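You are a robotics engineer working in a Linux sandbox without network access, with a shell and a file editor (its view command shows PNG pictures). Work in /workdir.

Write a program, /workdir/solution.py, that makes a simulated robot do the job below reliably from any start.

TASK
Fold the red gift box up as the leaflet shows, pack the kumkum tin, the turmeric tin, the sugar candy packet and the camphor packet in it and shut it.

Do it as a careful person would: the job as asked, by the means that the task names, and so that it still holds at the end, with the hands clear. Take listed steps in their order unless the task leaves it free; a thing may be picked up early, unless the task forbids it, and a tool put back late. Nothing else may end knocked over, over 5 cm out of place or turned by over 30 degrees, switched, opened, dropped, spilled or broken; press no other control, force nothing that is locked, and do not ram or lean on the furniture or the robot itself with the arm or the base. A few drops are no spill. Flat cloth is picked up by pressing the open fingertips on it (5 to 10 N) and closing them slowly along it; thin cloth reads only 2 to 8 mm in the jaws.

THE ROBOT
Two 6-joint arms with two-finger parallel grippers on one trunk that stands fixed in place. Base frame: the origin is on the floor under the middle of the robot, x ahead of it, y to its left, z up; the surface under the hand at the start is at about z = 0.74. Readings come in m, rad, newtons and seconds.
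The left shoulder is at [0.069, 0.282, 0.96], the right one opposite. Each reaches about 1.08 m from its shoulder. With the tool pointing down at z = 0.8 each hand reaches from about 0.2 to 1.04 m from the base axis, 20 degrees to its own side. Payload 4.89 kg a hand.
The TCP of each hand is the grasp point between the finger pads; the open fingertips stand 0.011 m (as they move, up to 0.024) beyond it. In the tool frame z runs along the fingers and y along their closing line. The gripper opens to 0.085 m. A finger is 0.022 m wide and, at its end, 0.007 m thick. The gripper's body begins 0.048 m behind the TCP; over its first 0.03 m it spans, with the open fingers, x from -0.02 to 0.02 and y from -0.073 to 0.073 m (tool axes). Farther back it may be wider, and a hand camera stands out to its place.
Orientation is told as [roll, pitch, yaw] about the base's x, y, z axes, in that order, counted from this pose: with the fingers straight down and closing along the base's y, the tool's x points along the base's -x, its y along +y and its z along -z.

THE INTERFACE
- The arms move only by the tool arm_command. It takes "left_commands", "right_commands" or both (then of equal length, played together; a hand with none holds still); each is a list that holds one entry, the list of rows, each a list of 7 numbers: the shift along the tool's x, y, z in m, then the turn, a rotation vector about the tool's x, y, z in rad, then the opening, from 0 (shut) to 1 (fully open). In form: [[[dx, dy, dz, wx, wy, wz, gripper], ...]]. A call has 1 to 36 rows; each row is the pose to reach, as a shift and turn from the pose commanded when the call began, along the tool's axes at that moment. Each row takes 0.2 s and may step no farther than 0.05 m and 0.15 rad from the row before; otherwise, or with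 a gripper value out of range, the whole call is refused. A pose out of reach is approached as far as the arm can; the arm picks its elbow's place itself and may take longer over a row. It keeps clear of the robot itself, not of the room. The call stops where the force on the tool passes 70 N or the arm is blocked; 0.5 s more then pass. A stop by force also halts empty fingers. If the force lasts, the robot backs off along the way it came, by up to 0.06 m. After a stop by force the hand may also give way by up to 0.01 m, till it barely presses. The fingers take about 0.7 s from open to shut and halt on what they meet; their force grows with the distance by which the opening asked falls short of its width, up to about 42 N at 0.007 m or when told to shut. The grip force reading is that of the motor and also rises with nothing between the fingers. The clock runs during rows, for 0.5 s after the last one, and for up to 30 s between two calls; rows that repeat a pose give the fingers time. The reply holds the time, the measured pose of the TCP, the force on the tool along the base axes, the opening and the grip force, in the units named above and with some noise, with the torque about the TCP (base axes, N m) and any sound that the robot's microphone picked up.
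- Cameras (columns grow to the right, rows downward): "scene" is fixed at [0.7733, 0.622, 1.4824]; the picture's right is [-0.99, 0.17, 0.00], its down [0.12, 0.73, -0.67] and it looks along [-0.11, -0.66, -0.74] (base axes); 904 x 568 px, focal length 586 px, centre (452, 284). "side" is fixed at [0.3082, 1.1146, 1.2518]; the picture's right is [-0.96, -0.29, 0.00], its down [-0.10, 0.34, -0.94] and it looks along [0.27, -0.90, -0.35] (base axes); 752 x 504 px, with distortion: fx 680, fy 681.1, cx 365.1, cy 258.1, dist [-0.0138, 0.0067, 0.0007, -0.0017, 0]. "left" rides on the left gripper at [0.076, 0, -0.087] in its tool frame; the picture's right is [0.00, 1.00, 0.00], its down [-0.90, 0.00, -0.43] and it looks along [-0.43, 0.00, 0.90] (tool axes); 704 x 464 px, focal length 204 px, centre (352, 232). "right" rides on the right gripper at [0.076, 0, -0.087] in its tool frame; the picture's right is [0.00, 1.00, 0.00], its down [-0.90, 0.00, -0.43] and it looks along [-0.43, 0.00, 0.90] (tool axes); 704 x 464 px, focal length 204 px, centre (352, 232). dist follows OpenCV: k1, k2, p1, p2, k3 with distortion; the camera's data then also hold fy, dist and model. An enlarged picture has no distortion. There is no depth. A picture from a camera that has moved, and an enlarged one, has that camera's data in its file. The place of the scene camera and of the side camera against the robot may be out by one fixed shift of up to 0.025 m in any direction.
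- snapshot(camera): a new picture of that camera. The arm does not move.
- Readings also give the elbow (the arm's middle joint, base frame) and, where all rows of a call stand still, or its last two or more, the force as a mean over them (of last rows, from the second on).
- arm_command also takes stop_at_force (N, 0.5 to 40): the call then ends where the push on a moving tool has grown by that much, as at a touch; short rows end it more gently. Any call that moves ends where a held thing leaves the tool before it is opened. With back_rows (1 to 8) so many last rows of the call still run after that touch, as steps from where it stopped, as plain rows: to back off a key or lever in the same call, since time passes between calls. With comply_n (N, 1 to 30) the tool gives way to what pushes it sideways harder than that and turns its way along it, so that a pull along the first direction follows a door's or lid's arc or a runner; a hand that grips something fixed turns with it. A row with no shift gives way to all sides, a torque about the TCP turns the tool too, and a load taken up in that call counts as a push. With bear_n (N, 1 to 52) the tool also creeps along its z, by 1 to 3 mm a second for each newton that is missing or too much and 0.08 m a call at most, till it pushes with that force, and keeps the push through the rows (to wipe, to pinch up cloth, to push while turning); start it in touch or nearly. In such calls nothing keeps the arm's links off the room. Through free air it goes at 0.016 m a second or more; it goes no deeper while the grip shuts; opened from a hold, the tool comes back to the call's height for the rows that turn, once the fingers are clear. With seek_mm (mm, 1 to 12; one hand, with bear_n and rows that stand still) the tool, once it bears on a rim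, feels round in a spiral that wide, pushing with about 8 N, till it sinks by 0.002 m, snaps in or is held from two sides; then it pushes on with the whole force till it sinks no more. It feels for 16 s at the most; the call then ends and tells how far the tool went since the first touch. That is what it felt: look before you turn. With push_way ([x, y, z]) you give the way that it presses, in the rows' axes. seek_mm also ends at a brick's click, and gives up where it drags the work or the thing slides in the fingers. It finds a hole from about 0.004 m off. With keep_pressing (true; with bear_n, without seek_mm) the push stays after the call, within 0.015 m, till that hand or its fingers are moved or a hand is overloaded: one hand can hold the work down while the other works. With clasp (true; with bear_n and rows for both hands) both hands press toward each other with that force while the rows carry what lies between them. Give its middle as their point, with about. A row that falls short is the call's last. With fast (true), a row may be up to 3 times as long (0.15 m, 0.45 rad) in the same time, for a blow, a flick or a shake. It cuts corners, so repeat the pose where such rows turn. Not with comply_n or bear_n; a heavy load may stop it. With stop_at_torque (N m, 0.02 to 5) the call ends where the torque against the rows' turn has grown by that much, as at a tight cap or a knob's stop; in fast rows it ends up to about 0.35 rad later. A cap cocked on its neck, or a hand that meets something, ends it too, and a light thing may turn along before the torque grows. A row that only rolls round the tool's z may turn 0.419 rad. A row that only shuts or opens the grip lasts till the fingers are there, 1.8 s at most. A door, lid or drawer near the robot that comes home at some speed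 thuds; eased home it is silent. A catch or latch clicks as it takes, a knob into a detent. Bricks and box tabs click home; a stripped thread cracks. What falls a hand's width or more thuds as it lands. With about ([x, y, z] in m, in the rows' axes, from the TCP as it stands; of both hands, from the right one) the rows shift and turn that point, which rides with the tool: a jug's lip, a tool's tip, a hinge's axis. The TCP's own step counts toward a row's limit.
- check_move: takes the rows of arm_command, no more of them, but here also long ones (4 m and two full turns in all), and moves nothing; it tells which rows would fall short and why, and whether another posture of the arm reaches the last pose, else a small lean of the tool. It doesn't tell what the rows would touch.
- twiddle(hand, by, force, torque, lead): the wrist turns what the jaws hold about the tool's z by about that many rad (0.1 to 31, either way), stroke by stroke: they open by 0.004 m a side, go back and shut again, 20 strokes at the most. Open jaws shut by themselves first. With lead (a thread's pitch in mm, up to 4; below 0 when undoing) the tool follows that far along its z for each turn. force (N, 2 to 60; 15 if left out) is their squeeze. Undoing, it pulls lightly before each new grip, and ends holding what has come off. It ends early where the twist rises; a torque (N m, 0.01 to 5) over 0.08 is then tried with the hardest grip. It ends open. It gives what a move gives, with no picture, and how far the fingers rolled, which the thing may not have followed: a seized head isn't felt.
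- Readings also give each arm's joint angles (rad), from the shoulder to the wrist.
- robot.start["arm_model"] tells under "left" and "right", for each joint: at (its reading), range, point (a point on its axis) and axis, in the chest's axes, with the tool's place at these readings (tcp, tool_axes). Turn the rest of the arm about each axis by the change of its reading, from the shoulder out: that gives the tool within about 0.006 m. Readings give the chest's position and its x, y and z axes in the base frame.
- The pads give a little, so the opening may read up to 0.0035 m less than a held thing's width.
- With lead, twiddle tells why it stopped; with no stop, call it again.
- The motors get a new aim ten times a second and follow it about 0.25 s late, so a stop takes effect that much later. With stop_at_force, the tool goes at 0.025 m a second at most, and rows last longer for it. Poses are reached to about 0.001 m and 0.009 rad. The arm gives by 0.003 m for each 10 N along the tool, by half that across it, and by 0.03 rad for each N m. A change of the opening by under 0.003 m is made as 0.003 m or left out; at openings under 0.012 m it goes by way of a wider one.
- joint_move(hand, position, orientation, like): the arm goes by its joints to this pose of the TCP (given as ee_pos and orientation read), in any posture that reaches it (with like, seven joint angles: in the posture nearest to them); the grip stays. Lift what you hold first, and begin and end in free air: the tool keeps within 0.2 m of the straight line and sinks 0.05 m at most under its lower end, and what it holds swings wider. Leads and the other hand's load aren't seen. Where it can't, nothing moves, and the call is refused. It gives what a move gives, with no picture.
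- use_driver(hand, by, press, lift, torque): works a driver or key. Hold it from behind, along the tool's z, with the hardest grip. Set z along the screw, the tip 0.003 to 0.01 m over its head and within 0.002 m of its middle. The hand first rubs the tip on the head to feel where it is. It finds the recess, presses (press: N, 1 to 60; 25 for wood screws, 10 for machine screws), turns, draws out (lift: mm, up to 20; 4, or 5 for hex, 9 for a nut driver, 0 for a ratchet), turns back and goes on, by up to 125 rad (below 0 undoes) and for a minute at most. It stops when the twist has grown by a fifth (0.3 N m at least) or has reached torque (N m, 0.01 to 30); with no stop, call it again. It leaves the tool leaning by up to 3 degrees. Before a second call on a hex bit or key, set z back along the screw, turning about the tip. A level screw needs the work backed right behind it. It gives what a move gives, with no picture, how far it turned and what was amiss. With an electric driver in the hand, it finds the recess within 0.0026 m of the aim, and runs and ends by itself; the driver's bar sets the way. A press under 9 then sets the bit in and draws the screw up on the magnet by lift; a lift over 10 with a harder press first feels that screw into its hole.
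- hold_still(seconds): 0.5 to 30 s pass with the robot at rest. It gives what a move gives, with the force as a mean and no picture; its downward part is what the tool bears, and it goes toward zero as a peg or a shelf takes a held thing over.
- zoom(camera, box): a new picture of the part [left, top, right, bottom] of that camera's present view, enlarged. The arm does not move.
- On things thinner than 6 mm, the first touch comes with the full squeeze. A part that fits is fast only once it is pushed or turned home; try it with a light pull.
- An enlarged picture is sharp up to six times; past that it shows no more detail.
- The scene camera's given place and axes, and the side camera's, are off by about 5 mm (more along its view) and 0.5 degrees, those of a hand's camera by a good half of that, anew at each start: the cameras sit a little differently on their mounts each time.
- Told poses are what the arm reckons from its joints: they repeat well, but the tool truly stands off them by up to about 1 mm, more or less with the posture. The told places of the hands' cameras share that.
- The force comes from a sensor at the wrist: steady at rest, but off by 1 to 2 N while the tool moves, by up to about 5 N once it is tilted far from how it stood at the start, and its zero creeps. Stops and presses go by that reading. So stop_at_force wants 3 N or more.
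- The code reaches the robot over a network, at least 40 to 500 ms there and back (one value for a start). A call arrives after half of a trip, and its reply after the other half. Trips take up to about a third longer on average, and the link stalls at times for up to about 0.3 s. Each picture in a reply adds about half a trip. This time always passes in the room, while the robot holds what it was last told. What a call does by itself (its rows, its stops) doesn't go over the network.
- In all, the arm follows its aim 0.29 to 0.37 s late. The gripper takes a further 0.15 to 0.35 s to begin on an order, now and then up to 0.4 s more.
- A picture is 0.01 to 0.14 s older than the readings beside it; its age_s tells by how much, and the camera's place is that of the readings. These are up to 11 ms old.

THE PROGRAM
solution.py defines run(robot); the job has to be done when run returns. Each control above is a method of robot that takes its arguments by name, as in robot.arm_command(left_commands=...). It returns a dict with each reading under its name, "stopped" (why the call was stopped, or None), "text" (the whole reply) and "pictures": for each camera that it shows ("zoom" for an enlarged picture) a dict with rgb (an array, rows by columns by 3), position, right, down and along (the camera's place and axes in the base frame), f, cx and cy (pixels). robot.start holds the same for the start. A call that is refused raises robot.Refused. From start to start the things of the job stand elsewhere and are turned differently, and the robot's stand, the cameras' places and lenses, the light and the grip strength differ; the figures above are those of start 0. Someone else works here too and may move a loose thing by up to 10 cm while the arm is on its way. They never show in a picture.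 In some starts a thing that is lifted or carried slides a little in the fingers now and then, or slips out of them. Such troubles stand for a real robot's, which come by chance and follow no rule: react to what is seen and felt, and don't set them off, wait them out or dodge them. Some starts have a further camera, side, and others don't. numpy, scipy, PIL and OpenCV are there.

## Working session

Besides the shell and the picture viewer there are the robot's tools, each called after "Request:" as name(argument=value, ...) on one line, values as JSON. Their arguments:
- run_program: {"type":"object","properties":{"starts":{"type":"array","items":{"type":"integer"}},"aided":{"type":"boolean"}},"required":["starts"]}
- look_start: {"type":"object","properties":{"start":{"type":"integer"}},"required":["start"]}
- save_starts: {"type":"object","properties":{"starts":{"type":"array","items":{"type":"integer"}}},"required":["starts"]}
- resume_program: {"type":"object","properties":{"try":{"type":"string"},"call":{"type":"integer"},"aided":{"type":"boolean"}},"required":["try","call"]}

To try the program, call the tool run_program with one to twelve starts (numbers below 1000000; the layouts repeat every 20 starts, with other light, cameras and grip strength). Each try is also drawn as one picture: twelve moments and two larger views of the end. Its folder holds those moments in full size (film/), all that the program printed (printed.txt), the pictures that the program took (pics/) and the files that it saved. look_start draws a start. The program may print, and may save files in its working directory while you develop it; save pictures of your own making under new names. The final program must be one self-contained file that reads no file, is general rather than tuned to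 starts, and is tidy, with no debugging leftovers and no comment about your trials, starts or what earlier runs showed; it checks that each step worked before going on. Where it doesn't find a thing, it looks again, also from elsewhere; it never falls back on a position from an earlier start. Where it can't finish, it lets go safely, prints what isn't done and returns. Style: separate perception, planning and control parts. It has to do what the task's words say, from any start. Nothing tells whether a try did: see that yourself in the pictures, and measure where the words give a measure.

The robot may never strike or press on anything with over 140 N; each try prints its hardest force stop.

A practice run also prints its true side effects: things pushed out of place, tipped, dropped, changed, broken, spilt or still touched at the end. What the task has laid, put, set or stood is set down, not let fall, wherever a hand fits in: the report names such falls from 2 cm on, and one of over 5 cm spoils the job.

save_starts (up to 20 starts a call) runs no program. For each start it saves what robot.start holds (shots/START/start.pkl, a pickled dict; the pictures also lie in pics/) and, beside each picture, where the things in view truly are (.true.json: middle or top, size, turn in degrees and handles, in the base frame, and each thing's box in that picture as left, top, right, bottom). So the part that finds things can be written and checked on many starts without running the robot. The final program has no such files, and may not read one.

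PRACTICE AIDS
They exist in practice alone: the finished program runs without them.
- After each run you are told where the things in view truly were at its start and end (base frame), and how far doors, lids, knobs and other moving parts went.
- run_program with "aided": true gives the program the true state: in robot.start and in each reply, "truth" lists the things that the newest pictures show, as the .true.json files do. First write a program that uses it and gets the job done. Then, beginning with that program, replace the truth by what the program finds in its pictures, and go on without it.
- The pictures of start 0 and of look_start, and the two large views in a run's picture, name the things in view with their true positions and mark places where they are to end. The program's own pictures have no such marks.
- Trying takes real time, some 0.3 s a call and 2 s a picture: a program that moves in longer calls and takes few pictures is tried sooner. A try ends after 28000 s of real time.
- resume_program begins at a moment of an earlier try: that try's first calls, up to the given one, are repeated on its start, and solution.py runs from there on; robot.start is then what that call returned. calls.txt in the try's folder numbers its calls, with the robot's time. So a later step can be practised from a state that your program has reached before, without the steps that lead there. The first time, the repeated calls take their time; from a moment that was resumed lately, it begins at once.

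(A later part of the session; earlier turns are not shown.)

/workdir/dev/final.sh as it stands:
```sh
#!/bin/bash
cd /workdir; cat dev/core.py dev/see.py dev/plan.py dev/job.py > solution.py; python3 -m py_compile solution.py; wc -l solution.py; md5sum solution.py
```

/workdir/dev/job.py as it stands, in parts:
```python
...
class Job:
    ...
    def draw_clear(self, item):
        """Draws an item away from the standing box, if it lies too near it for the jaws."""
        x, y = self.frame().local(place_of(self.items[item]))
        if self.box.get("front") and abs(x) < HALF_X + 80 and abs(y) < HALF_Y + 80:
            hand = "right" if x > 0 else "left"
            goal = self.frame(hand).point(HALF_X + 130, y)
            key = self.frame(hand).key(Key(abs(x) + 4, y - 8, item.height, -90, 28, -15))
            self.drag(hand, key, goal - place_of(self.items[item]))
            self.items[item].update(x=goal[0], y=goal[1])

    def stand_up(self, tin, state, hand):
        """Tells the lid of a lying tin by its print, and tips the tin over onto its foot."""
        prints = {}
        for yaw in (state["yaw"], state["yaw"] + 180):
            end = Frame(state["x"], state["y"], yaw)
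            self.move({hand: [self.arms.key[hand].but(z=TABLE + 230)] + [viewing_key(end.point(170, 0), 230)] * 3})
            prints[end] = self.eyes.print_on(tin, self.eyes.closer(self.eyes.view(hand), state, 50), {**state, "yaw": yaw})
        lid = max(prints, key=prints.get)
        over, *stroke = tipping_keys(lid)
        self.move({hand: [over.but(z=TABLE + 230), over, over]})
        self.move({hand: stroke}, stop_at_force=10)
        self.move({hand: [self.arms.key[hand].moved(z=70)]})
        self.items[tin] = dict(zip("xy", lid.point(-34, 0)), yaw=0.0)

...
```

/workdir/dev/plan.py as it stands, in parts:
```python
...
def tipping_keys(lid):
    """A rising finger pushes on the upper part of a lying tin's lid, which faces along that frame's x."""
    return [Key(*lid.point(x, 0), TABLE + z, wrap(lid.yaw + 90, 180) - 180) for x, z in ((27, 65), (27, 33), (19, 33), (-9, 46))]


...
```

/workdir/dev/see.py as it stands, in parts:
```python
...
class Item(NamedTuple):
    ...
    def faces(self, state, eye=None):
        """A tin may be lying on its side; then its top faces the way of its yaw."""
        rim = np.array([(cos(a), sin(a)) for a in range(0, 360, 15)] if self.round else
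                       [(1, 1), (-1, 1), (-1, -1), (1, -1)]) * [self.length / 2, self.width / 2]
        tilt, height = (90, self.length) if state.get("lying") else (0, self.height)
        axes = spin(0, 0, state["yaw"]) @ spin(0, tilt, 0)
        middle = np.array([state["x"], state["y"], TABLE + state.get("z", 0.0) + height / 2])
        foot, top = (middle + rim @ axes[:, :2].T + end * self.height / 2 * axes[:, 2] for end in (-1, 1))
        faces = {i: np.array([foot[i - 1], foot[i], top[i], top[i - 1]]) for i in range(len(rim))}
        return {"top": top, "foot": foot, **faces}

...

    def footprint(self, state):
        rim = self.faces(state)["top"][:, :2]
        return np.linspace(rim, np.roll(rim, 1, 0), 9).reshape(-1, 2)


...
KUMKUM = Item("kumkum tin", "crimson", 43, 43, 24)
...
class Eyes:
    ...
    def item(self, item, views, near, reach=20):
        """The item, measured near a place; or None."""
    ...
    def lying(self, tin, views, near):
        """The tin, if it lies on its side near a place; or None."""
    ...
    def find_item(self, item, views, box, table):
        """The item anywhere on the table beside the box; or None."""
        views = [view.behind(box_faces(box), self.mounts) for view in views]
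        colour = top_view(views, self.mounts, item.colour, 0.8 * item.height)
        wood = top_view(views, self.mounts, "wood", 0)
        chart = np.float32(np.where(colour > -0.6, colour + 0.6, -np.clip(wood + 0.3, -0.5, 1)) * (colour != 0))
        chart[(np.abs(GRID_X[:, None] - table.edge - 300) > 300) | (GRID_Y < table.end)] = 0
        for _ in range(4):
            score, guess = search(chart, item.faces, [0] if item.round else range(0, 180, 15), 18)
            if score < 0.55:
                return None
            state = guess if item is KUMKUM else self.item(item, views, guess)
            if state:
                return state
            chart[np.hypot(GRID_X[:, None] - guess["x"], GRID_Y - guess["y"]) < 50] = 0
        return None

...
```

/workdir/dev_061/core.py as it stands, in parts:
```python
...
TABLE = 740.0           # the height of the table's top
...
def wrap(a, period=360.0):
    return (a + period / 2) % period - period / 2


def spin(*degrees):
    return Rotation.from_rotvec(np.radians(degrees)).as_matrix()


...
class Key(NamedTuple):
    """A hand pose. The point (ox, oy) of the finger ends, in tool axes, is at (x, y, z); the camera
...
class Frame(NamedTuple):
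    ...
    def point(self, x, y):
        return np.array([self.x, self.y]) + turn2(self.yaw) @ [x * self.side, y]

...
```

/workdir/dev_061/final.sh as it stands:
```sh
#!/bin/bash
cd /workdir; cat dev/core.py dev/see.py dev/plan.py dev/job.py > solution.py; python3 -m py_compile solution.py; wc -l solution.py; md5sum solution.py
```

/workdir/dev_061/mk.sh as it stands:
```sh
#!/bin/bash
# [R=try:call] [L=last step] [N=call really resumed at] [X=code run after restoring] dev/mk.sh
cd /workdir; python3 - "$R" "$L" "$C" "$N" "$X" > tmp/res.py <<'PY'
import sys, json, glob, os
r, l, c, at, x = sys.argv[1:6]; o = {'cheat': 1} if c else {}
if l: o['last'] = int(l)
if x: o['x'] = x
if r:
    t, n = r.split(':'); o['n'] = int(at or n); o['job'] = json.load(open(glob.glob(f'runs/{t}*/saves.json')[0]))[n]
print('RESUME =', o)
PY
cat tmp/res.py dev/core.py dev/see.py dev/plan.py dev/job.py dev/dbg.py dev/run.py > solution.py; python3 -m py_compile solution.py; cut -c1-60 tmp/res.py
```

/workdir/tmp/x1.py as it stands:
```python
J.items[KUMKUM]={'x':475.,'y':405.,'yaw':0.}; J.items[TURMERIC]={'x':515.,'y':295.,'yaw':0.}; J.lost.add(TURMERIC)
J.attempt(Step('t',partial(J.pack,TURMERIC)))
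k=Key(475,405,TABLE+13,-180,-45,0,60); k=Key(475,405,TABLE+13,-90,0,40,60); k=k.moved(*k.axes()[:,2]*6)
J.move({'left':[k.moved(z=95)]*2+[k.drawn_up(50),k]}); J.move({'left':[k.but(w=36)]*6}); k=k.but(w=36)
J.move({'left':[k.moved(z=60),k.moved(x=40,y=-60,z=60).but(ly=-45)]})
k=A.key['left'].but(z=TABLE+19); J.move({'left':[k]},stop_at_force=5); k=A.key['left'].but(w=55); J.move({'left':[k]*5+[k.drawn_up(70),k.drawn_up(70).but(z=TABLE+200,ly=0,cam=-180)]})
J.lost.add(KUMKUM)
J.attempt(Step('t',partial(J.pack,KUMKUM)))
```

```bash
cd /workdir; cut -c1-170 runs/066_start73/log.txt | sed 's/ red([^)]*)//; s/ \(sug\|cam\)([^)]*)//g; s/ e[0-9.]* F/ F/g' | head -90
```

```text
  [308] move 658s l:[-200.4  -44.5  170.1] F[-0.1 -0.  -0.8] w0.0/28 r:[199.5 -44.9 170. ] F[-0.1  0.5  0.1] w0.0/31 
  [310] box 0.00 lr err [1. 1.] -0.5 f=90(0) b=90(0) lid=-2(0) (0.1s)
  [312] packed 0.00 tur None (0.1s)
  [313] move 664s l:[-304.5  -30.1  279.8] F[ 0.4  0.  -0.4] w85.1/0 r:[374.7 -23.1 281. ] F[0.9 1.  0.8] w85.1/0 lbe=90 lid=-1
  [315] find_item 0.00 tur None (0.1s)
  [316] move 668s l:[-306.6  170.7  279.7] F[-0.5  0.7 -0.2] w85.1/0 r:[371.5 177.  280.5] F[0.1 1.7 0.7] w85.1/0 
  [318] find_item 0.00 tur None (0.1s)
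  [319] move 672s l:[-185.6   71.4  279.5] F[-0.3  0.   0.1] w85.1/0 r:[253.   75.4 280.2] F[0.1 0.2 0.5] w85.1/0 
  [321] find_item 0.00 tur None (0.1s)
  [322] move 676s l:[-185.7   71.2  324.3] F[-0.6  0.4 -0.7] w85.1/0 rbe=90
  [323] move 677s l:[-199.9  -45.2  239.5] F[-0.8  0.4  0. ] w0.0/29 
  [324] move 680s r:[253.1  75.4 324.9] F[-0.3  0.9  0. ] w85.1/0 f=90
  [325] move 682s r:[199.7 -45.1 239.7] F[0.2 1.8 0.8] w0.0/30 
  [326] move 683s l:[-200.1  -45.8  170.2] F[-0.1  0.7 -0.7] w0.0/30 r:[199.9 -45.2 170.3] F[ 0.3  1.  -0.3] w0.0/30 
  [328] box 0.00 lr err [1. 1.] -0.5 f=90(90) b=90(0) lid=-3(-1) (0.1s)
  [329] move 686s l:[-199.3  -45.1  169.4] F[-0.2  0.1  0.2] w0.0/30 r:[199.9 -45.2 170.3] F[0.4 0.5 0.1] w0.0/31 
  [331] box 0.00 lr err [0.9 1. ] -0.4 f=90(90) b=90(0) lid=-3(-1) (0.1s)
  [333] packed 0.00 tur None (0.0s)
  [334] move 692s l:[-304.3  -28.7  280.5] F[-0.6 -0.2 -0.3] w85.1/0 r:[375.4 -23.4 279.4] F[0.7 1.3 0.4] w85.1/0 
  [336] find_item 0.00 tur err [ 0.9 -0.7] 0 (0.1s)
  [337] move 696s l:[-254.6  -25.4  112.4] F[-1.8 -0.1  0.9] w59.3/0 b=89
  [339] lying 0.00 {'x': 509.24245213580326, 'y': 288.8181319372515, 'yaw': 105.19099854696964, 'lying': 1.0} (0.1s)
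  [340] move 700s l:[-417.9    4.6  229.2] F[-0.8 -0.3 -0.1] w0.0/30 
  [342] print_on 105 0.0513
  [343] move 705s l:[-89.9  95.5 230.5] F[ 0.2  0.2 -0.3] w0.0/31 
  [345] print_on 285 0.0132
  [346] move 710s l:[-279.8  -33.1   65.3] F[-0.3 -0.   0.4] w0.0/31 
  [347] move 713s l:[-244.3  -23.3   46.2] F[-0.7  0.4  0.1] w0.0/30 tur(511,269,763,-110,71) 
  [348] move 715s l:[-244.6  -24.   115.7] F[-0.6  0.6 -1. ] w0.0/30 tur(509,279,761,-160,89) 
  [349] move 717s l:[-220.6  -17.1  112.5] F[-2.1 -0.6  0.5] w58.9/0 
  [351] lying 0.00 {'x': 510.49920683962256, 'y': 277.70297784561166, 'yaw': 104.89328928184766, 'lying': 1.0} (0.2s)
  [352] move 722s l:[-406.8    7.8  229.9] F[-1.  -0.3 -0.1] w0.0/30 
  [354] print_on 105 0.0532
  [355] move 726s l:[-78.5  97.  228.7] F[0.4 0.4 0.1] w0.0/31 
  [357] print_on 285 0.0124
  [358] move 731s l:[-268.8  -31.8   64.6] F[-0.5  0.4 -0.2] w0.0/31 
  [359] move 735s l:[-233.6  -22.3   45.5] F[-0.6 -0.1 -0.3] w0.0/31 tur(515,250,760,-91,25) 
  [360] move 736s l:[-234.2  -21.2  115.3] F[-0.6 -0.1 -0.9] w0.0/31 tur(517,244,752,-89,0) 
  [361] move 739s l:[-210.   -15.5  111.5] F[-1.7 -0.3  0.4] w58.9/0 
  [363] lying 0.00 None (0.2s)
  [363] item 0.00 tur err [ 2.1 -1.3] 0 (0.0s)
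  [364] move 742s l:[-207.4  -15.6   45. ] F[-1.5 -1.2  0.9] w58.9/0 
  [365] move 744s l:[-207.5  -15.6   17. ] F[-1.1 -0.5  0.9] w58.9/0 
  [366] move 746s l:[-207.5  -15.1   17.1] F[-2.3 -0.6  1.1] w42.9/19 
  [367] move 749s l:[-207.6  -15.6   51.8] F[-1.9 -0.8  0.6] w42.9/22 tur(517,244,781,-89,2) 
  [368] move 753s l:[-4.6 26.2 88.3] F[-1.3 -1.   0. ] w42.9/22 tur(557,41,818,-63,2) 
  [369] move 757s l:[-4.9 26.2 26.2] F[-1.2  0.4  0.6] w42.9/22 tur(557,41,756,-63,2)  STOP stopped in row 2 (left hand): the force on the too
  [370] move 759s l:[-5.1 25.6 26.3] F[-1.3  0.4  1. ] w46.4/0 tur(557,40,755,-63,0) 
  [371] move 760s l:[ -5.5 -15.1 111.4] F[-1.9 -0.1  0.1] w46.4/0 
  [372] move 763s l:[-199.3  -46.   171. ] F[-1.1 -0.8 -0.1] w0.0/31 r:[199.8 -44.9 169.9] F[-0.6  0.8  0.3] w0.0/30 
  [374] box 0.00 lr err [-0.2  1.2] -0.5 f=90(90) b=90(89) lid=-3(-1) (0.1s)
  [376] packed 0.00 tur err [ 1.3 -0.6] 0 (0.1s)
  [377] move 770s l:[-366.1  -60.5    7.9] F[-1.3 -1.6  2.7] w60.0/0 
  [378] move 773s l:[-365.9  -60.7    8.8] F[-0.9 -0.1  1.1] w42.6/23 kum(475,405,752,-2,0) 
  [379] move 777s l:[-306.5  -20.6   68. ] F[0.4 0.5 0.2] w42.6/22 kum(515,339,812,0,85) 
  [380] move 780s l:[-306.7  -20.1   19.3] F[0.9 0.4 0.4] w42.6/22 kum(515,339,763,0,85) 
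  [381] move 785s l:[-236.2  -19.7  200.4] F[-0.3 -0.2 -0.9] w55.1/0 kum(515,338,761,0,89) 
  [382] move 787s l:[-200.3  -45.   169.7] F[-0.1  0.5  0. ] w0.0/30 r:[200.2 -44.9 169.8] F[-0.1  0.9  0.5] w0.0/31 
  [384] box 0.00 lr err [-0.   1.1] -0.5 f=90(90) b=90(89) lid=-3(-1) (0.1s)
  [386] packed 0.00 kum None (0.1s)
  [387] move 792s l:[-304.5  -29.3  280.3] F[-0.7 -0.4 -0.3] w85.1/0 r:[374.8 -23.2 281. ] F[0.7 0.8 0.6] w85.1/0 
  [389] find_item 0.00 kum err [ 4. -2.] 0 (0.1s)
  [390] move 796s l:[-300.8  -17.   112.2] F[-1.2 -0.2  0.6] w58.9/0 
  [392] lying 0.00 {'x': 516.0579419647504, 'y': 336.45002562600865, 'yaw': 90.06543811145987, 'lying': 1.0} (0.2s)
  [393] move 801s l:[-472.3   55.1  230.2] F[-1.   0.1 -0.5] w0.0/30 
  [395] print_on 90 0.0109
  [396] move 805s l:[-131.4   58.1  229.8] F[ 0.2  0.4 -0.3] w0.0/30 
  [398] print_on 270 0.1676
  [399] move 810s l:[-274.6  -20.5   65.2] F[ 0.1  0.2 -1. ] w0.0/31 
  [400] move 814s l:[-310.7  -19.6   46.6] F[ 0.3  0.5 -0.1] w0.0/30 kum(515,355,764,0,67) 
  [401] move 815s l:[-310.5  -19.7  116.3] F[-0.6 -0.3 -1.2] w0.0/30 kum(515,340,761,0,89) 
  [402] move 816s l:[-335.2  -20.5  112. ] F[-0.7  0.6  0. ] w59.3/0 
  [404] lying 0.00 {'x': 516.1485968999776, 'y': 339.0549586120351, 'yaw': 89.87586108810493, 'lying': 1.0} (0.2s)
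  [405] move 821s l:[-474.9   56.2  229.6] F[-1.1  0.3 -0.5] w0.0/28 
  [407] print_on 90 0.0104
  [408] move 826s l:[-134.8   57.4  230.5] F[-0.3  0.3 -0.5] w0.0/27 
  [410] print_on 270 0.1693
  [411] move 830s l:[-276.9  -19.9   65.4] F[ 0.3 -0.3 -0.4] w0.0/27 
  [412] move 834s l:[-313.2  -20.    46.4] F[ 0.  -0.3 -0.6] w0.0/28 kum(515,359,763,0,70) 
  [413] move 835s l:[-313.2  -19.7  115.6] F[-0.8  0.2 -0.7] w0.0/28 kum(515,350,761,0,89) 
  [414] move 837s l:[-338.6  -19.8  111.8] F[-0.7  0.2 -0.2] w58.9/0 
  [416] lying 0.00 {'x': 516.2636751153286, 'y': 348.51388393300925, 'yaw': 89.68032458131822, 'lying': 1.0} (0.2s)
  [417] move 841s l:[-484.2   56.2  230.7] F[-1.  -0.1 -0.2] w0.0/27 
  [419] print_on 90 0.0103
  [420] move 846s l:[-143.2   57.   230.2] F[ 0.2  0.  -0.8] w0.0/27 
  [422] print_on 270 0.1689
  [423] move 850s l:[-286.6  -20.1   65.7] F[-0.1 -0.1 -0.6] w0.0/28 
  [424] move 854s l:[-322.2  -19.7   46.5] F[-0.1 -0.2 -0.2] w0.0/27 kum(515,368,763,0,72) 
  [425] move 855s l:[-322.2  -19.9  116.2] F[-0.3  0.8 -1. ] w0.0/27 kum(515,360,761,0,89) 
  [426] move 857s l:[-347.2  -19.3  112.4] F[-0.8 -0.2  0.3] w58.9/0 
```

```bash
cd /workdir; python3 - <<'EOF'
p='dev/see.py'; s=open(p).read()
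s=s.replace('''            state = guess if item is KUMKUM else self.item(item, views, guess)
            if state:
                return state
''','''            state = guess if item is KUMKUM else self.item(item, views, guess)
            state = state or item.round and self.lying(item, views, guess)
            if state:
                return state
''')
s=s.replace('''    def footprint(self, state):''','''    def tallness(self, state):
        return self.length if state.get("lying") else self.height

    def footprint(self, state):''')
s=s.replace('''        tilt, height = (90, self.length) if state.get("lying") else (0, self.height)
        axes = spin(0, 0, state["yaw"]) @ spin(0, tilt, 0)
        middle = np.array([state["x"], state["y"], TABLE + state.get("z", 0.0) + height / 2])''','''        axes = spin(0, 0, state["yaw"]) @ spin(0, 90 * state.get("lying", 0), 0)
        middle = np.array([state["x"], state["y"], TABLE + state.get("z", 0.0) + self.tallness(state) / 2])''')
open(p,'w').write(s)
p='dev/job.py'; s=open(p).read()
s=s.replace("y - 8, item.height, -90, 28, -15))","y - 8, item.tallness(self.items[item]), -90, 28, -15))")
s=s.replace("lid.point(-34, 0)","lid.point(-40, 0)")
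open(p,'w').write(s)
p='dev/plan.py'; s=open(p).read()
s=s.replace('''    return [Key(*lid.point(x, 0), TABLE + z, wrap(lid.yaw + 90, 180) - 180) for x, z in ((27, 65), (27, 33), (19, 33), (-9, 46))]''','''    return [Key(*lid.point(x, 0), TABLE + z, wrap(lid.yaw + 90, 180) - 180)
            for x, z in ((27, 65), (27, 38.5), (19, 38.5), (5, 44), (-25, 44.5))]''')
open(p,'w').write(s)
EOF
R=062_start73:307 L=0 X="$(cat tmp/x1.py)" dev/mk.sh
```

```text
RESUME = {'last': 0, 'x': "J.items[KUMKUM]={'x':475.,'y':405
```

Request:
resume_program(try="062_start73", call=307, aided=true)

```text
start 73: the program ran to its end; ended at 845 s after 111 calls; force stops 0; side effects: none; picture: runs/067_start73/film.png
truly, at the start (base frame, m): red gift box middle [0.538, 0.118, 0.741], turned -161.0 degrees; kumkum tin middle [0.475, 0.274, 0.752], turned -17.0 degrees; red gift box inside top [0.539, 0.114, 0.743], turned -161.0 degrees; turmeric tin middle [0.572, 0.322, 0.752], turned -70.0 degrees; sugar candy packet middle [0.722, -0.313, 0.752], turned 34.0 degrees; camphor packet middle [0.738, -0.204, 0.751], turned 64.0 degrees; red gift box tuck flap middle [0.618, -0.113, 0.741], turned to -0.0 degrees (shut 90.0, open 0.0); red gift box right lid wing middle [0.497, -0.074, 0.741], turned to 0.0 degrees (shut 90.0, open 0.0); red gift box lid middle [0.593, -0.039, 0.741], turned to -0.0 degrees (shut 90.0, open 0.0); red gift box right back ear middle [0.457, 0.002, 0.741], turned to 0.0 degrees (shut 90.0, open 0.0); red gift box left front ear middle [0.619, 0.234, 0.741], turned to -0.0 degrees (shut 90.0, open 0.0); red gift box back wall middle [0.566, 0.039, 0.741], turned to -0.0 degrees (shut 90.0, open 0.0); red gift box left lid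 wing middle [0.689, -0.007, 0.741], turned to 0.0 degrees (shut 90.0, open 0.0); red gift box front wall middle [0.511, 0.197, 0.741], turned to 0.0 degrees (shut 90.0, open 0.0); red gift box right outer wall middle [0.424, 0.079, 0.741], turned to -0.0 degrees (shut 90.0, open 0.0); red gift box left wall top middle [0.682, 0.168, 0.741], turned to 0.0 degrees (shut 90.0, open 0.0)
truly, at the end (base frame, m): red gift box middle [0.533, 0.035, 0.741], turned -90.0 degrees; kumkum tin middle [0.509, 0.041, 0.755], turned -91.0 degrees; red gift box inside top [0.537, 0.035, 0.743], turned -90.0 degrees; turmeric tin middle [0.557, 0.041, 0.755], turned -79.0 degrees; sugar candy packet middle [0.528, -0.016, 0.755], turned -1.0 degrees; camphor packet middle [0.527, 0.093, 0.754], turned 0.0 degrees; red gift box left lid wing middle [0.572, 0.117, 0.853], turned to 91.3 degrees (shut 90.0, open 0.0); red gift box right lid wing middle [0.571, -0.046, 0.853], turned to 90.5 degrees (shut 90.0, open 0.0); red gift box left wall top middle [0.533, 0.126, 0.796], turned to 91.5 degrees (shut 90.0, open 0.0); red gift box right wall top middle [0.533, -0.055, 0.796], turned to 90.8 degrees (shut 90.0, open 0.0); red gift box right front ear middle [0.501, -0.055, 0.767], turned to 89.5 degrees (shut 90.0, open 0.0); red gift box left outer wall middle [0.533, 0.129, 0.769], turned to 89.5 degrees (shut 90.0, open 0.0); red gift box right outer wall middle [0.533, -0.058, 0.769], turned to 89.5 degrees (shut 90.0, open 0.0); red gift box left inner wall middle [0.533, 0.122, 0.769], turned to 87.7 degrees (shut 90.0, open 0.0); red gift box right inner wall middle [0.533, -0.051, 0.769], turned to 88.5 degrees (shut 90.0, open 0.0); red gift box left back ear middle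 [0.565, 0.125, 0.768], turned to 89.5 degrees (shut 90.0, open 0.0)
truly, parts that move: red gift box tuck flap turns from 90 (shut) to 0 (open) degrees: -0 at the start, -0 to 0.7 on the way, 0.7 at the end; red gift box right lid wing turns from 90 (shut) to 0 (open) degrees: 0 at the start, 0 to 90.6 on the way, 90.5 at the end; red gift box lid turns from 90 (shut) to 0 (open) degrees: -0 at the start, -1.3 to -0 on the way, -1.3 at the end; red gift box right back ear turns from 90 (shut) to 0 (open) degrees: 0 at the start, 0 to 89.5 on the way, 89.5 at the end; red gift box left front ear turns from 90 (shut) to 0 (open) degrees: -0 at the start, -0 to 89.5 on the way, 89.5 at the end; red gift box back wall turns from 90 (shut) to 0 (open) degrees: -0 at the start, -0 to 89.4 on the way, 89.4 at the end; red gift box left lid wing turns from 90 (shut) to 0 (open) degrees: 0 at the start, 0 to 91.3 on the way, 91.3 at the end; red gift box front wall turns from 90 (shut) to 0 (open) degrees: 0 at the start, 0 to 90.5 on the way, 90.5 at the end
Trying to t: stopped in row 6 (left hand): the held thing left the tool; the commanded pose is now the measured one.
DONE {'tuck': 0.7, 'lid': -1.3} [('sug', [51, -5], 15, 0), ('cam', [-58, -6], 14, 0), ('kum', [-6, -24], 15, 0), ('tur', [-6, 24], 15, 0)]
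```

```bash
cd /workdir; cut -c1-170 runs/067_start73/log.txt | sed 's/ red([^)]*)//; s/ \(sug\|cam\)([^)]*)//g; s/ e[0-9.]* F/ F/g' | grep "tur\|kum\|lying\|print\|SETB" | head -50
```

```text
  [312] packed 0.00 tur None (0.1s)
  [315] find_item 0.00 tur err [ 1.2 -0.9] 0 (0.4s)
  [318] lying 0.00 {'x': 509.26678281359483, 'y': 289.1165503567581, 'yaw': 105.05658368703618, 'lying': 1.0} (0.2s)
  [321] print_on 105 0.0526
  [324] print_on 285 0.0126
  [326] move 686s l:[-229.7  -19.    43.7] F[-0.9  0.4 -0.4] w0.0/31 tur(514,259,752,-88,0) 
  [330] lying 0.00 None (0.2s)
  [330] item 0.00 tur err [ 1.9 -1.4] 0 (0.0s)
  [334] move 698s l:[-222.3  -19.1   51.7] F[-1.8 -0.2  0.3] w37.2/0 tur(516,283,752,-100,0)  STOP stopped in row 5 (left hand): the held thing left 
  [338] lying 0.00 None (0.2s)
  [338] item 0.00 tur None (0.0s)
  [338] find_item 0.00 tur err [ 2.3 -0.9] 0 (0.1s)
  [341] lying 0.00 None (0.2s)
  [341] item 0.00 tur err [ 1.7 -1.4] 0 (0.0s)
  [344] move 713s l:[-246.6  -16.9   17.3] F[-1.3 -0.3  0.9] w42.6/18 tur(515,283,752,-99,0) 
  [345] move 715s l:[-246.3  -17.1   51.8] F[-1.5  0.1  0.5] w42.6/18 tur(515,283,787,-99,0) 
  [346] move 719s l:[-5.  25.8 89.4] F[-1.1 -0.9  0.4] w42.6/19 tur(556,40,824,-83,0) 
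  [347] move 723s l:[-5.2 26.2 25.3] F[-2.3  0.3  1.7] w42.6/18 tur(557,41,760,-83,0)  STOP stopped in row 2 (left hand): 
  [348] move 725s l:[-4.9 26.  26. ] F[-2.1 -1.5  3.1] w46.4/0 tur(557,41,755,-79,0) 
  [354] packed 0.00 tur err [ 0.8 -1.3] 0 (0.1s)
  [356] move 739s l:[-365.6  -62.2    8.7] F[-0.8 -1.  -0. ] w42.6/21 kum(474,405,752,-2,0) 
  [357] move 742s l:[-306.2  -21.4   68. ] F[ 0.5  0.1 -0.2] w42.6/21 kum(515,339,813,0,85) 
  [358] move 746s l:[-305.7  -21.3   18.5] F[ 0.7 -0.2  1.3] w42.6/22 kum(514,338,763,0,85) 
  [359] move 751s l:[-236.   -20.4  199.8] F[-0.4 -0.2 -0.1] w55.1/0 kum(553,340,761,-175,89) 
  [364] packed 0.00 kum None (0.1s)
  [367] find_item 0.00 kum err [ 2. -1.] 0 (0.1s)
  [370] lying 0.00 {'x': 555.1013235574046, 'y': 338.62341134194, 'yaw': 90.70427519344683, 'lying': 1.0} (0.2s)
  [373] print_on 91 0.0100
  [376] print_on 271 0.1688
  [378] move 780s l:[-328.8   19.6   44.3] F[-0.9 -0.1 -0.5] w0.0/30 kum(552,370,752,-103,0) 
  [382] lying 0.00 None (0.2s)
  [382] item 0.00 kum err [ 1.6 -1.4] 0 (0.0s)
  [385] move 791s l:[-333.9   18.1   16.6] F[-0.6 -0.4  0.3] w41.4/18 kum(552,369,752,-103,0) 
  [386] move 793s l:[-333.8   18.2   52. ] F[-1.   0.2 -0.7] w41.4/18 kum(552,369,787,-103,0) 
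  [387] move 795s l:[-199.1  -40.2   66.9] F[-1.3  0.3  0.3] w36.9/0 kum(500,285,752,-106,0)  STOP stopped in row 6 (left hand): the held thing left 
  [399] packed 0.00 kum None (0.0s)
  [402] find_item 0.00 kum err [1. 0.] 0 (0.1s)
  [405] lying 0.00 None (0.2s)
  [405] item 0.00 kum err [ 2. -1.] 0 (0.0s)
  [409] move 828s l:[-248.4  -32.5   51.6] F[-0.7 -0.1 -0.6] w42.9/19 kum(500,285,787,-106,0) 
  [410] move 832s l:[ -4.5 -21.1  89.4] F[-0.9  0.3 -0.5] w42.9/19 kum(510,41,825,-92,0) 
  [411] move 836s l:[ -5.1 -21.8  22.9] F[-1.5  0.5  0.3] w42.9/18 kum(509,41,758,-91,0)  STOP stopped in row 2 (left hand): the force on the t
  [412] move 838s l:[ -5.7 -22.1  23.4] F[-0.3 -0.6  1.4] w46.7/1 kum(509,41,755,-91,0) 
  [418] packed 0.00 kum err [1.3 0. ] 0 (0.0s)
```

```bash
cd /workdir; rm -rf dev_067; cp -r dev dev_067; dev/final.sh; python3 -m pyflakes solution.py 2>&1 | head; awk 'length>130' solution.py | wc -l
```

```text
1554 solution.py
0c6f58e181b8ff76100b76ab46b21a25  solution.py
python3.13: No module named pyflakes
1
```

Request:
run_program(starts=[84,85,86,87,88,89,90,91,92,93,94,95])

```text
start 84: the program ran to its end; ended at 729 s after 379 calls; force stops 0; side effects: none; picture: runs/068_start84/film.png
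truly, at the start (base frame, m): red gift box middle [0.469, 0.005, 0.741], turned -150.0 degrees; kumkum tin middle [0.441, 0.202, 0.752], turned 140.0 degrees; red gift box inside top [0.471, 0.001, 0.743], turned -150.0 degrees; turmeric tin middle [0.637, 0.31, 0.752], turned -128.0 degrees; sugar candy packet middle [0.407, -0.306, 0.752], turned 128.0 degrees; camphor packet middle [0.528, -0.343, 0.751], turned -78.0 degrees; red gift box tuck flap middle [0.592, -0.207, 0.741], turned to -0.0 degrees (shut 90.0, open 0.0); red gift box lid middle [0.553, -0.139, 0.741], turned to -0.0 degrees (shut 90.0, open 0.0); red gift box right lid wing middle [0.465, -0.191, 0.741], turned to 0.0 degrees (shut 90.0, open 0.0); red gift box left lid wing middle [0.641, -0.089, 0.741], turned to 0.0 degrees (shut 90.0, open 0.0); red gift box left front ear middle [0.527, 0.134, 0.741], turned to -0.0 degrees (shut 90.0, open 0.0); red gift box left inner wall middle [0.627, 0.096, 0.741], turned to 0.0 degrees (shut 90.0, open 0.0); red gift box back wall middle [0.511, -0.068, 0.741], turned to -0.0 degrees (shut 90.0, open 0.0); red gift box left wall top middle [0.601, 0.081, 0.741], turned to 0.0 degrees (shut 90.0, open 0.0); red gift box right back ear middle [0.411, -0.124, 0.741], turned to 0.0 degrees (shut 90.0, open 0.0); red gift box left back ear middle [0.61, -0.009, 0.741], turned to 0.0 degrees (shut 90.0, open 0.0)
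truly, at the end (base frame, m): red gift box middle [0.536, -0.002, 0.741], turned -90.0 degrees; kumkum tin middle [0.513, 0.005, 0.755], turned -178.0 degrees; red gift box inside top [0.54, -0.002, 0.743], turned -90.0 degrees; turmeric tin middle [0.561, 0.005, 0.755], turned -104.0 degrees; sugar candy packet middle [0.532, -0.051, 0.755], turned 178.0 degrees; camphor packet middle [0.529, 0.056, 0.754], turned 2.0 degrees; red gift box right wall top middle [0.536, -0.092, 0.797], turned to 88.2 degrees (shut 90.0, open 0.0); red gift box left wall top middle [0.536, 0.089, 0.797], turned to 90.2 degrees (shut 90.0, open 0.0); red gift box right front ear middle [0.504, -0.092, 0.768], turned to 89.5 degrees (shut 90.0, open 0.0); red gift box right outer wall middle [0.536, -0.095, 0.769], turned to 89.5 degrees (shut 90.0, open 0.0); red gift box left front ear middle [0.504, 0.089, 0.768], turned to 89.5 degrees (shut 90.0, open 0.0); red gift box right lid wing middle [0.535, -0.084, 0.776], turned to 90.6 degrees (shut 90.0, open 0.0); red gift box left outer wall middle [0.536, 0.092, 0.769], turned to 89.5 degrees (shut 90.0, open 0.0); red gift box left lid wing middle [0.536, 0.081, 0.776], turned to 88.9 degrees (shut 90.0, open 0.0); red gift box right inner wall middle [0.536, -0.088, 0.77], turned to 91.1 degrees (shut 90.0, open 0.0); red gift box left inner wall middle [0.536, 0.085, 0.769], turned to 89.1 degrees (shut 90.0, open 0.0)
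truly, parts that move: red gift box tuck flap turns from 90 (shut) to 0 (open) degrees: -0 at the start, -0 to 104.8 on the way, 89.9 at the end; red gift box lid turns from 90 (shut) to 0 (open) degrees: -0 at the start, -7.8 to 89.6 on the way, 89.6 at the end; red gift box right lid wing turns from 90 (shut) to 0 (open) degrees: 0 at the start, 0 to 158.1 on the way, 90.6 at the end; red gift box left lid wing turns from 90 (shut) to 0 (open) degrees: 0 at the start, 0 to 155.1 on the way, 88.9 at the end; red gift box left front ear turns from 90 (shut) to 0 (open) degrees: -0 at the start, -69.4 to 156.3 on the way, 89.5 at the end; red gift box left inner wall turns from 90 (shut) to 0 (open) degrees: 0 at the start, 0 to 108.1 on the way, 89.1 at the end; red gift box back wall turns from 90 (shut) to 0 (open) degrees: -0 at the start, -0.1 to 159.5 on the way, 91 at the end; red gift box left wall top turns from 90 (shut) to 0 (open) degrees: 0 at the start, 0 to 99.1 on the way, 90.2 at the end
The box is folded, packed and shut.

start 85: the program ran to its end; ended at 679 s after 368 calls; force stops 0; side effects: none; picture: runs/068_start85/film.png
truly, at the start (base frame, m): red gift box middle [0.674, 0.045, 0.741], turned -173.0 degrees; kumkum tin middle [0.708, 0.222, 0.752], turned -51.0 degrees; red gift box inside top [0.675, 0.041, 0.743], turned -173.0 degrees; turmeric tin middle [0.556, 0.198, 0.752], turned -109.0 degrees; sugar candy packet middle [0.548, -0.395, 0.752], turned -117.0 degrees; camphor packet middle [0.629, -0.441, 0.751], turned -81.0 degrees; red gift box tuck flap middle [0.702, -0.199, 0.741], turned to -0.0 degrees (shut 90.0, open 0.0); red gift box right lid wing middle [0.592, -0.133, 0.741], turned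 to 0.0 degrees (shut 90.0, open 0.0); red gift box lid middle [0.693, -0.12, 0.741], turned to -0.0 degrees (shut 90.0, open 0.0); red gift box front wall middle [0.665, 0.128, 0.741], turned to 0.0 degrees (shut 90.0, open 0.0); red gift box left lid wing middle [0.795, -0.11, 0.741], turned to 0.0 degrees (shut 90.0, open 0.0); red gift box right back ear middle [0.57, -0.05, 0.741], turned to 0.0 degrees (shut 90.0, open 0.0); red gift box back wall middle [0.684, -0.039, 0.741], turned to -0.0 degrees (shut 90.0, open 0.0); red gift box right front ear middle [0.551, 0.114, 0.741], turned to -0.0 degrees (shut 90.0, open 0.0); red gift box left front ear middle [0.779, 0.14, 0.741], turned to -0.0 degrees (shut 90.0, open 0.0); red gift box left back ear middle [0.798, -0.024, 0.741], turned to 0.0 degrees (shut 90.0, open 0.0)
truly, at the end (base frame, m): red gift box middle [0.572, -0.003, 0.741], turned -90.0 degrees; kumkum tin middle [0.55, 0.001, 0.755], turned -25.0 degrees; red gift box inside top [0.576, -0.003, 0.743], turned -90.0 degrees; turmeric tin middle [0.598, 0.002, 0.755], turned -77.0 degrees; sugar candy packet middle [0.57, -0.055, 0.755], turned -180.0 degrees; camphor packet middle [0.567, 0.054, 0.754], turned 1.0 degrees; red gift box right wall top middle [0.573, -0.094, 0.797], turned to 88.0 degrees (shut 90.0, open 0.0); red gift box left wall top middle [0.572, 0.087, 0.797], turned to 89.0 degrees (shut 90.0, open 0.0); red gift box right front ear middle [0.541, -0.094, 0.768], turned to 89.5 degrees (shut 90.0, open 0.0); red gift box left front ear middle [0.54, 0.087, 0.768], turned to 89.5 degrees (shut 90.0, open 0.0); red gift box right outer wall middle [0.573, -0.097, 0.769], turned to 89.5 degrees (shut 90.0, open 0.0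); red gift box left outer wall middle [0.572, 0.09, 0.769], turned to 89.5 degrees (shut 90.0, open 0.0); red gift box right lid wing middle [0.573, -0.085, 0.775], turned to 91.9 degrees (shut 90.0, open 0.0); red gift box left lid wing middle [0.572, 0.079, 0.775], turned to 89.7 degrees (shut 90.0, open 0.0); red gift box right inner wall middle [0.573, -0.09, 0.77], turned to 91.3 degrees (shut 90.0, open 0.0); red gift box left inner wall middle [0.572, 0.083, 0.77], turned to 90.2 degrees (shut 90.0, open 0.0)
truly, parts that move: red gift box tuck flap turns from 90 (shut) to 0 (open) degrees: -0 at the start, -0 to 108.5 on the way, 89.5 at the end; red gift box right lid wing turns from 90 (shut) to 0 (open) degrees: 0 at the start, 0 to 160.6 on the way, 91.9 at the end; red gift box lid turns from 90 (shut) to 0 (open) degrees: -0 at the start, -8.8 to 90 on the way, 90 at the end; red gift box front wall turns from 90 (shut) to 0 (open) degrees: 0 at the start, 0 to 158.8 on the way, 89.4 at the end; red gift box left lid wing turns from 90 (shut) to 0 (open) degrees: 0 at the start, 0 to 156.9 on the way, 89.7 at the end; red gift box right back ear turns from 90 (shut) to 0 (open) degrees: 0 at the start, -70.4 to 156.1 on the way, 89.5 at the end; red gift box back wall turns from 90 (shut) to 0 (open) degrees: -0 at the start, -0 to 160.1 on the way, 91 at the end; red gift box right front ear turns from 90 (shut) to 0 (open) degrees: -0 at the start, -71.6 to 155.5 on the way, 89.5 at the end
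Trying to fold the back wall: the back stands at 0 degrees.
The box is folded, packed and shut.

start 86: the program ran to its end; ended at 604 s after 349 calls; force stops 1, the hardest at 70 N; side effects: none; picture: runs/068_start86/film.png
truly, at the start (base frame, m): red gift box middle [0.587, 0.009, 0.741], turned -66.0 degrees; kumkum tin middle [0.641, 0.236, 0.752], turned 110.0 degrees; red gift box inside top [0.59, 0.01, 0.743], turned -66.0 degrees; turmeric tin middle [0.717, 0.255, 0.752], turned 84.0 degrees; sugar candy packet middle [0.558, -0.338, 0.752], turned 21.0 degrees; camphor packet middle [0.706, -0.316, 0.751], turned 95.0 degrees; red gift box right inner wall middle [0.66, -0.158, 0.741], turned to 0.0 degrees (shut 90.0, open 0.0); red gift box right wall top middle [0.647, -0.131, 0.741], turned to 0.0 degrees (shut 90.0, open 0.0); red gift box left lid wing middle [0.699, 0.169, 0.741], turned to 0.0 degrees (shut 90.0, open 0.0); red gift box left back ear middle [0.617, 0.147, 0.741], turned to 0.0 degrees (shut 90.0, open 0.0); red gift box right outer wall middle [0.635, -0.102, 0.741], turned to -0.0 degrees (shut 90.0, open 0.0); red gift box right front ear middle [0.557, -0.13, 0.741], turned to -0.0 degrees (shut 90.0, open 0.0); red gift box lid middle [0.739, 0.075, 0.741], turned to -0.0 degrees (shut 90.0, open 0.0); red gift box left wall top middle [0.526, 0.148, 0.741], turned to 0.0 degrees (shut 90.0, open 0.0); red gift box left outer wall middle [0.538, 0.119, 0.741], turned to -0.0 degrees (shut 90.0, open 0.0); red gift box left inner wall middle [0.514, 0.175, 0.741], turned to 0.0 degrees (shut 90.0, open 0.0)
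truly, at the end (base frame, m): red gift box middle [0.569, 0.041, 0.741], turned -90.0 degrees; kumkum tin middle [0.546, 0.047, 0.755], turned 128.0 degrees; red gift box inside top [0.573, 0.041, 0.743], turned -90.0 degrees; turmeric tin middle [0.593, 0.047, 0.755], turned 102.0 degrees; sugar candy packet middle [0.564, -0.008, 0.755], turned -1.0 degrees; camphor packet middle [0.564, 0.096, 0.754], turned 180.0 degrees; red gift box right wall top middle [0.568, -0.049, 0.797], turned to 87.4 degrees (shut 90.0, open 0.0); red gift box left wall top middle [0.569, 0.131, 0.797], turned to 89.4 degrees (shut 90.0, open 0.0); red gift box right front ear middle [0.536, -0.049, 0.768], turned to 89.5 degrees (shut 90.0, open 0.0); red gift box right outer wall middle [0.568, -0.052, 0.769], turned to 89.5 degrees (shut 90.0, open 0.0); red gift box left front ear middle [0.537, 0.131, 0.768], turned to 89.5 degrees (shut 90.0, open 0.0); red gift box right lid wing middle [0.568, -0.041, 0.775], turned to 90.5 degrees (shut 90.0, open 0.0); red gift box left outer wall middle [0.569, 0.135, 0.769], turned to 89.5 degrees (shut 90.0, open 0.0); red gift box right inner wall middle [0.568, -0.045, 0.77], turned to 91.8 degrees (shut 90.0, open 0.0); red gift box left lid wing middle [0.569, 0.123, 0.775], turned to 89.5 degrees (shut 90.0, open 0.0); red gift box left inner wall middle [0.569, 0.128, 0.77], turned to 89.8 degrees (shut 90.0, open 0.0)
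truly, parts that move: red gift box right inner wall turns from 90 (shut) to 0 (open) degrees: 0 at the start, 0 to 109.4 on the way, 91.8 at the end; red gift box right wall top turns from 90 (shut) to 0 (open) degrees: 0 at the start, 0 to 98.8 on the way, 87.4 at the end; red gift box left lid wing turns from 90 (shut) to 0 (open) degrees: 0 at the start, 0 to 157.2 on the way, 89.5 at the end; red gift box left back ear turns from 90 (shut) to 0 (open) degrees: 0 at the start, -68 to 152.5 on the way, 89.5 at the end; red gift box right outer wall turns from 90 (shut) to 0 (open) degrees: -0 at the start, -0 to 90.4 on the way, 89.5 at the end; red gift box right front ear turns from 90 (shut) to 0 (open) degrees: -0 at the start, -68.7 to 156.2 on the way, 89.5 at the end; red gift box lid turns from 90 (shut) to 0 (open) degrees: -0 at the start, -8.9 to 90.4 on the way, 90.4 at the end; red gift box left wall top turns from 90 (shut) to 0 (open) degrees: 0 at the start, 0 to 98.9 on the way, 89.4 at the end
The box is folded, packed and shut.

start 87: the program ran to its end; ended at 640 s after 362 calls; force stops 0; side effects: none; picture: runs/068_start87/film.png
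truly, at the start (base frame, m): red gift box middle [0.515, -0.124, 0.741], turned -135.0 degrees; kumkum tin middle [0.736, 0.232, 0.752], turned 122.0 degrees; red gift box inside top [0.518, -0.127, 0.743], turned -135.0 degrees; turmeric tin middle [0.658, 0.36, 0.752], turned 105.0 degrees; sugar candy packet middle [0.523, -0.383, 0.752], turned 142.0 degrees; camphor packet middle [0.624, -0.425, 0.751], turned 100.0 degrees; red gift box right lid wing middle [0.56, -0.315, 0.741], turned to 0.0 degrees (shut 90.0, open 0.0); red gift box right back ear middle [0.491, -0.263, 0.741], turned to 0.0 degrees (shut 90.0, open 0.0); red gift box lid middle [0.632, -0.242, 0.741], turned to -0.0 degrees (shut 90.0, open 0.0); red gift box tuck flap middle [0.687, -0.298, 0.741], turned to -0.0 degrees (shut 90.0, open 0.0); red gift box left front ear middle [0.538, 0.016, 0.741], turned to -0.0 degrees (shut 90.0, open 0.0); red gift box right inner wall middle [0.385, -0.252, 0.741], turned to 0.0 degrees (shut 90.0, open 0.0); red gift box right wall top middle [0.407, -0.23, 0.741], turned to 0.0 degrees (shut 90.0, open 0.0); red gift box back wall middle [0.574, -0.184, 0.741], turned to -0.0 degrees (shut 90.0, open 0.0); red gift box right outer wall middle [0.429, -0.209, 0.741], turned to -0.0 degrees (shut 90.0, open 0.0); red gift box left inner wall middle [0.644, 0.004, 0.741], turned to 0.0 degrees (shut 90.0, open 0.0)
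truly, at the end (base frame, m): red gift box middle [0.534, 0.0, 0.741], turned -90.0 degrees; kumkum tin middle [0.51, 0.005, 0.755], turned 154.0 degrees; red gift box inside top [0.538, 0.0, 0.743], turned -90.0 degrees; turmeric tin middle [0.558, 0.005, 0.755], turned 108.0 degrees; sugar candy packet middle [0.531, -0.052, 0.755], turned -179.0 degrees; camphor packet middle [0.527, 0.056, 0.754], turned 179.0 degrees; red gift box right wall top middle [0.534, -0.09, 0.796], turned to 92.6 degrees (shut 90.0, open 0.0); red gift box left wall top middle [0.533, 0.09, 0.797], turned to 89.8 degrees (shut 90.0, open 0.0); red gift box right front ear middle [0.502, -0.09, 0.768], turned to 89.5 degrees (shut 90.0, open 0.0); red gift box left front ear middle [0.501, 0.09, 0.768], turned to 89.5 degrees (shut 90.0, open 0.0); red gift box right outer wall middle [0.534, -0.094, 0.769], turned to 89.5 degrees (shut 90.0, open 0.0); red gift box left outer wall middle [0.533, 0.093, 0.769], turned to 89.5 degrees (shut 90.0, open 0.0); red gift box right lid wing middle [0.534, -0.082, 0.775], turned to 90.6 degrees (shut 90.0, open 0.0); red gift box left lid wing middle [0.533, 0.082, 0.775], turned to 89.3 degrees (shut 90.0, open 0.0); red gift box right inner wall middle [0.534, -0.086, 0.769], turned to 86.7 degrees (shut 90.0, open 0.0); red gift box left inner wall middle [0.533, 0.086, 0.77], turned to 89.4 degrees (shut 90.0, open 0.0)
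truly, parts that move: red gift box right lid wing turns from 90 (shut) to 0 (open) degrees: 0 at the start, 0 to 158.9 on the way, 90.6 at the end; red gift box right back ear turns from 90 (shut) to 0 (open) degrees: 0 at the start, -71.8 to 156.6 on the way, 89.5 at the end; red gift box lid turns from 90 (shut) to 0 (open) degrees: -0 at the start, -9.4 to 90.7 on the way, 90.7 at the end; red gift box tuck flap turns from 90 (shut) to 0 (open) degrees: -0 at the start, -0 to 99.3 on the way, 88.8 at the end; red gift box left front ear turns from 90 (shut) to 0 (open) degrees: -0 at the start, -71 to 156.5 on the way, 89.5 at the end; red gift box right inner wall turns from 90 (shut) to 0 (open) degrees: 0 at the start, 0 to 110 on the way, 86.7 at the end; red gift box right wall top turns from 90 (shut) to 0 (open) degrees: 0 at the start, 0 to 98.9 on the way, 92.6 at the end; red gift box back wall turns from 90 (shut) to 0 (open) degrees: -0 at the start, -0 to 160.5 on the way, 90.9 at the end
The box is folded, packed and shut.

start 88: the program ran to its end; ended at 627 s after 370 calls; force stops 0; side effects: none; picture: runs/068_start88/film.png
truly, at the start (base frame, m): red gift box middle [0.673, 0.044, 0.741], turned -105.0 degrees; kumkum tin middle [0.829, 0.307, 0.752], turned -103.0 degrees; red gift box inside top [0.677, 0.043, 0.743], turned -105.0 degrees; turmeric tin middle [0.65, 0.378, 0.752], turned 56.0 degrees; sugar candy packet middle [0.759, -0.269, 0.752], turned 164.0 degrees; camphor packet middle [0.803, -0.172, 0.751], turned 57.0 degrees; red gift box right inner wall middle [0.625, -0.131, 0.741], turned to 0.0 degrees (shut 90.0, open 0.0); red gift box right wall top middle [0.633, -0.102, 0.741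], turned to 0.0 degrees (shut 90.0, open 0.0); red gift box right outer wall middle [0.641, -0.072, 0.741], turned to -0.0 degrees (shut 90.0, open 0.0); red gift box right back ear middle [0.722, -0.088, 0.741], turned to 0.0 degrees (shut 90.0, open 0.0); red gift box right front ear middle [0.563, -0.044, 0.741], turned to -0.0 degrees (shut 90.0, open 0.0); red gift box right lid wing middle [0.808, -0.099, 0.741], turned to 0.0 degrees (shut 90.0, open 0.0); red gift box left front ear middle [0.624, 0.177, 0.741], turned to -0.0 degrees (shut 90.0, open 0.0); red gift box left inner wall middle [0.722, 0.22, 0.741], turned to 0.0 degrees (shut 90.0, open 0.0); red gift box left wall top middle [0.714, 0.191, 0.741], turned to 0.0 degrees (shut 90.0, open 0.0); red gift box left outer wall middle [0.705, 0.161, 0.741], turned to -0.0 degrees (shut 90.0, open 0.0)
truly, at the end (base frame, m): red gift box middle [0.568, 0.035, 0.741], turned -90.0 degrees; kumkum tin middle [0.546, 0.04, 0.755], turned -88.0 degrees; red gift box inside top [0.572, 0.035, 0.743], turned -90.0 degrees; turmeric tin middle [0.593, 0.041, 0.755], turned 61.0 degrees; sugar candy packet middle [0.563, -0.016, 0.755], turned -179.0 degrees; camphor packet middle [0.563, 0.092, 0.754], turned -1.0 degrees; red gift box right wall top middle [0.569, -0.055, 0.796], turned to 91.2 degrees (shut 90.0, open 0.0); red gift box left wall top middle [0.568, 0.125, 0.796], turned to 92.9 degrees (shut 90.0, open 0.0); red gift box right front ear middle [0.537, -0.055, 0.768], turned to 89.5 degrees (shut 90.0, open 0.0); red gift box left front ear middle [0.536, 0.125, 0.768], turned to 89.5 degrees (shut 90.0, open 0.0); red gift box right outer wall middle [0.569, -0.058, 0.769], turned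 to 89.5 degrees (shut 90.0, open 0.0); red gift box left outer wall middle [0.568, 0.129, 0.769], turned to 89.5 degrees (shut 90.0, open 0.0); red gift box right lid wing middle [0.568, -0.047, 0.776], turned to 90.0 degrees (shut 90.0, open 0.0); red gift box left lid wing middle [0.568, 0.118, 0.776], turned to 88.8 degrees (shut 90.0, open 0.0); red gift box right inner wall middle [0.569, -0.051, 0.769], turned to 88.0 degrees (shut 90.0, open 0.0); red gift box left inner wall middle [0.568, 0.122, 0.769], turned to 86.3 degrees (shut 90.0, open 0.0)
truly, parts that move: red gift box right inner wall turns from 90 (shut) to 0 (open) degrees: 0 at the start, 0 to 108.5 on the way, 88 at the end; red gift box right wall top turns from 90 (shut) to 0 (open) degrees: 0 at the start, 0 to 98.1 on the way, 91.2 at the end; red gift box right outer wall turns from 90 (shut) to 0 (open) degrees: -0 at the start, -0.1 to 90.4 on the way, 89.5 at the end; red gift box right back ear turns from 90 (shut) to 0 (open) degrees: 0 at the start, -63.6 to 153.8 on the way, 89.5 at the end; red gift box right front ear turns from 90 (shut) to 0 (open) degrees: -0 at the start, -71 to 158.3 on the way, 89.5 at the end; red gift box right lid wing turns from 90 (shut) to 0 (open) degrees: 0 at the start, 0 to 157.9 on the way, 90 at the end; red gift box left front ear turns from 90 (shut) to 0 (open) degrees: -0 at the start, -71 to 157.1 on the way, 89.5 at the end; red gift box left inner wall turns from 90 (shut) to 0 (open) degrees: 0 at the start, 0 to 109.9 on the way, 86.3 at the end
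The box is folded, packed and shut.

start 89: the program ran to its end; ended at 670 s after 364 calls; force stops 0; side effects: none; picture: runs/068_start89/film.png
truly, at the start (base frame, m): red gift box middle [0.628, 0.026, 0.741], turned 122.0 degrees; kumkum tin middle [0.527, 0.471, 0.752], turned 159.0 degrees; red gift box inside top [0.625, 0.024, 0.743], turned 122.0 degrees; turmeric tin middle [0.779, 0.201, 0.752], turned -133.0 degrees; sugar candy packet middle [0.461, -0.217, 0.752], turned 33.0 degrees; camphor packet middle [0.743, -0.274, 0.751], turned 173.0 degrees; red gift box left inner wall middle [0.726, -0.128, 0.741], turned to 0.0 degrees (shut 90.0, open 0.0); red gift box left back ear middle [0.62, -0.115, 0.741], turned to 0.0 degrees (shut 90.0, open 0.0); red gift box left wall top middle [0.71, -0.102, 0.741], turned to 0.0 degrees (shut 90.0, open 0.0); red gift box left lid wing middle [0.542, -0.15, 0.741], turned to 0.0 degrees (shut 90.0, open 0.0); red gift box right inner wall middle [0.531, 0.18, 0.741], turned to 0.0 degrees (shut 90.0, open 0.0); red gift box right front ear middle [0.637, 0.167, 0.741], turned to -0.0 degrees (shut 90.0, open 0.0); red gift box right wall top middle [0.547, 0.154, 0.741], turned to 0.0 degrees (shut 90.0, open 0.0); red gift box left outer wall middle [0.693, -0.076, 0.741], turned to -0.0 degrees (shut 90.0, open 0.0); red gift box right outer wall middle [0.564, 0.128, 0.741], turned to -0.0 degrees (shut 90.0, open 0.0); red gift box right back ear middle [0.497, 0.078, 0.741], turned to 0.0 degrees (shut 90.0, open 0.0)
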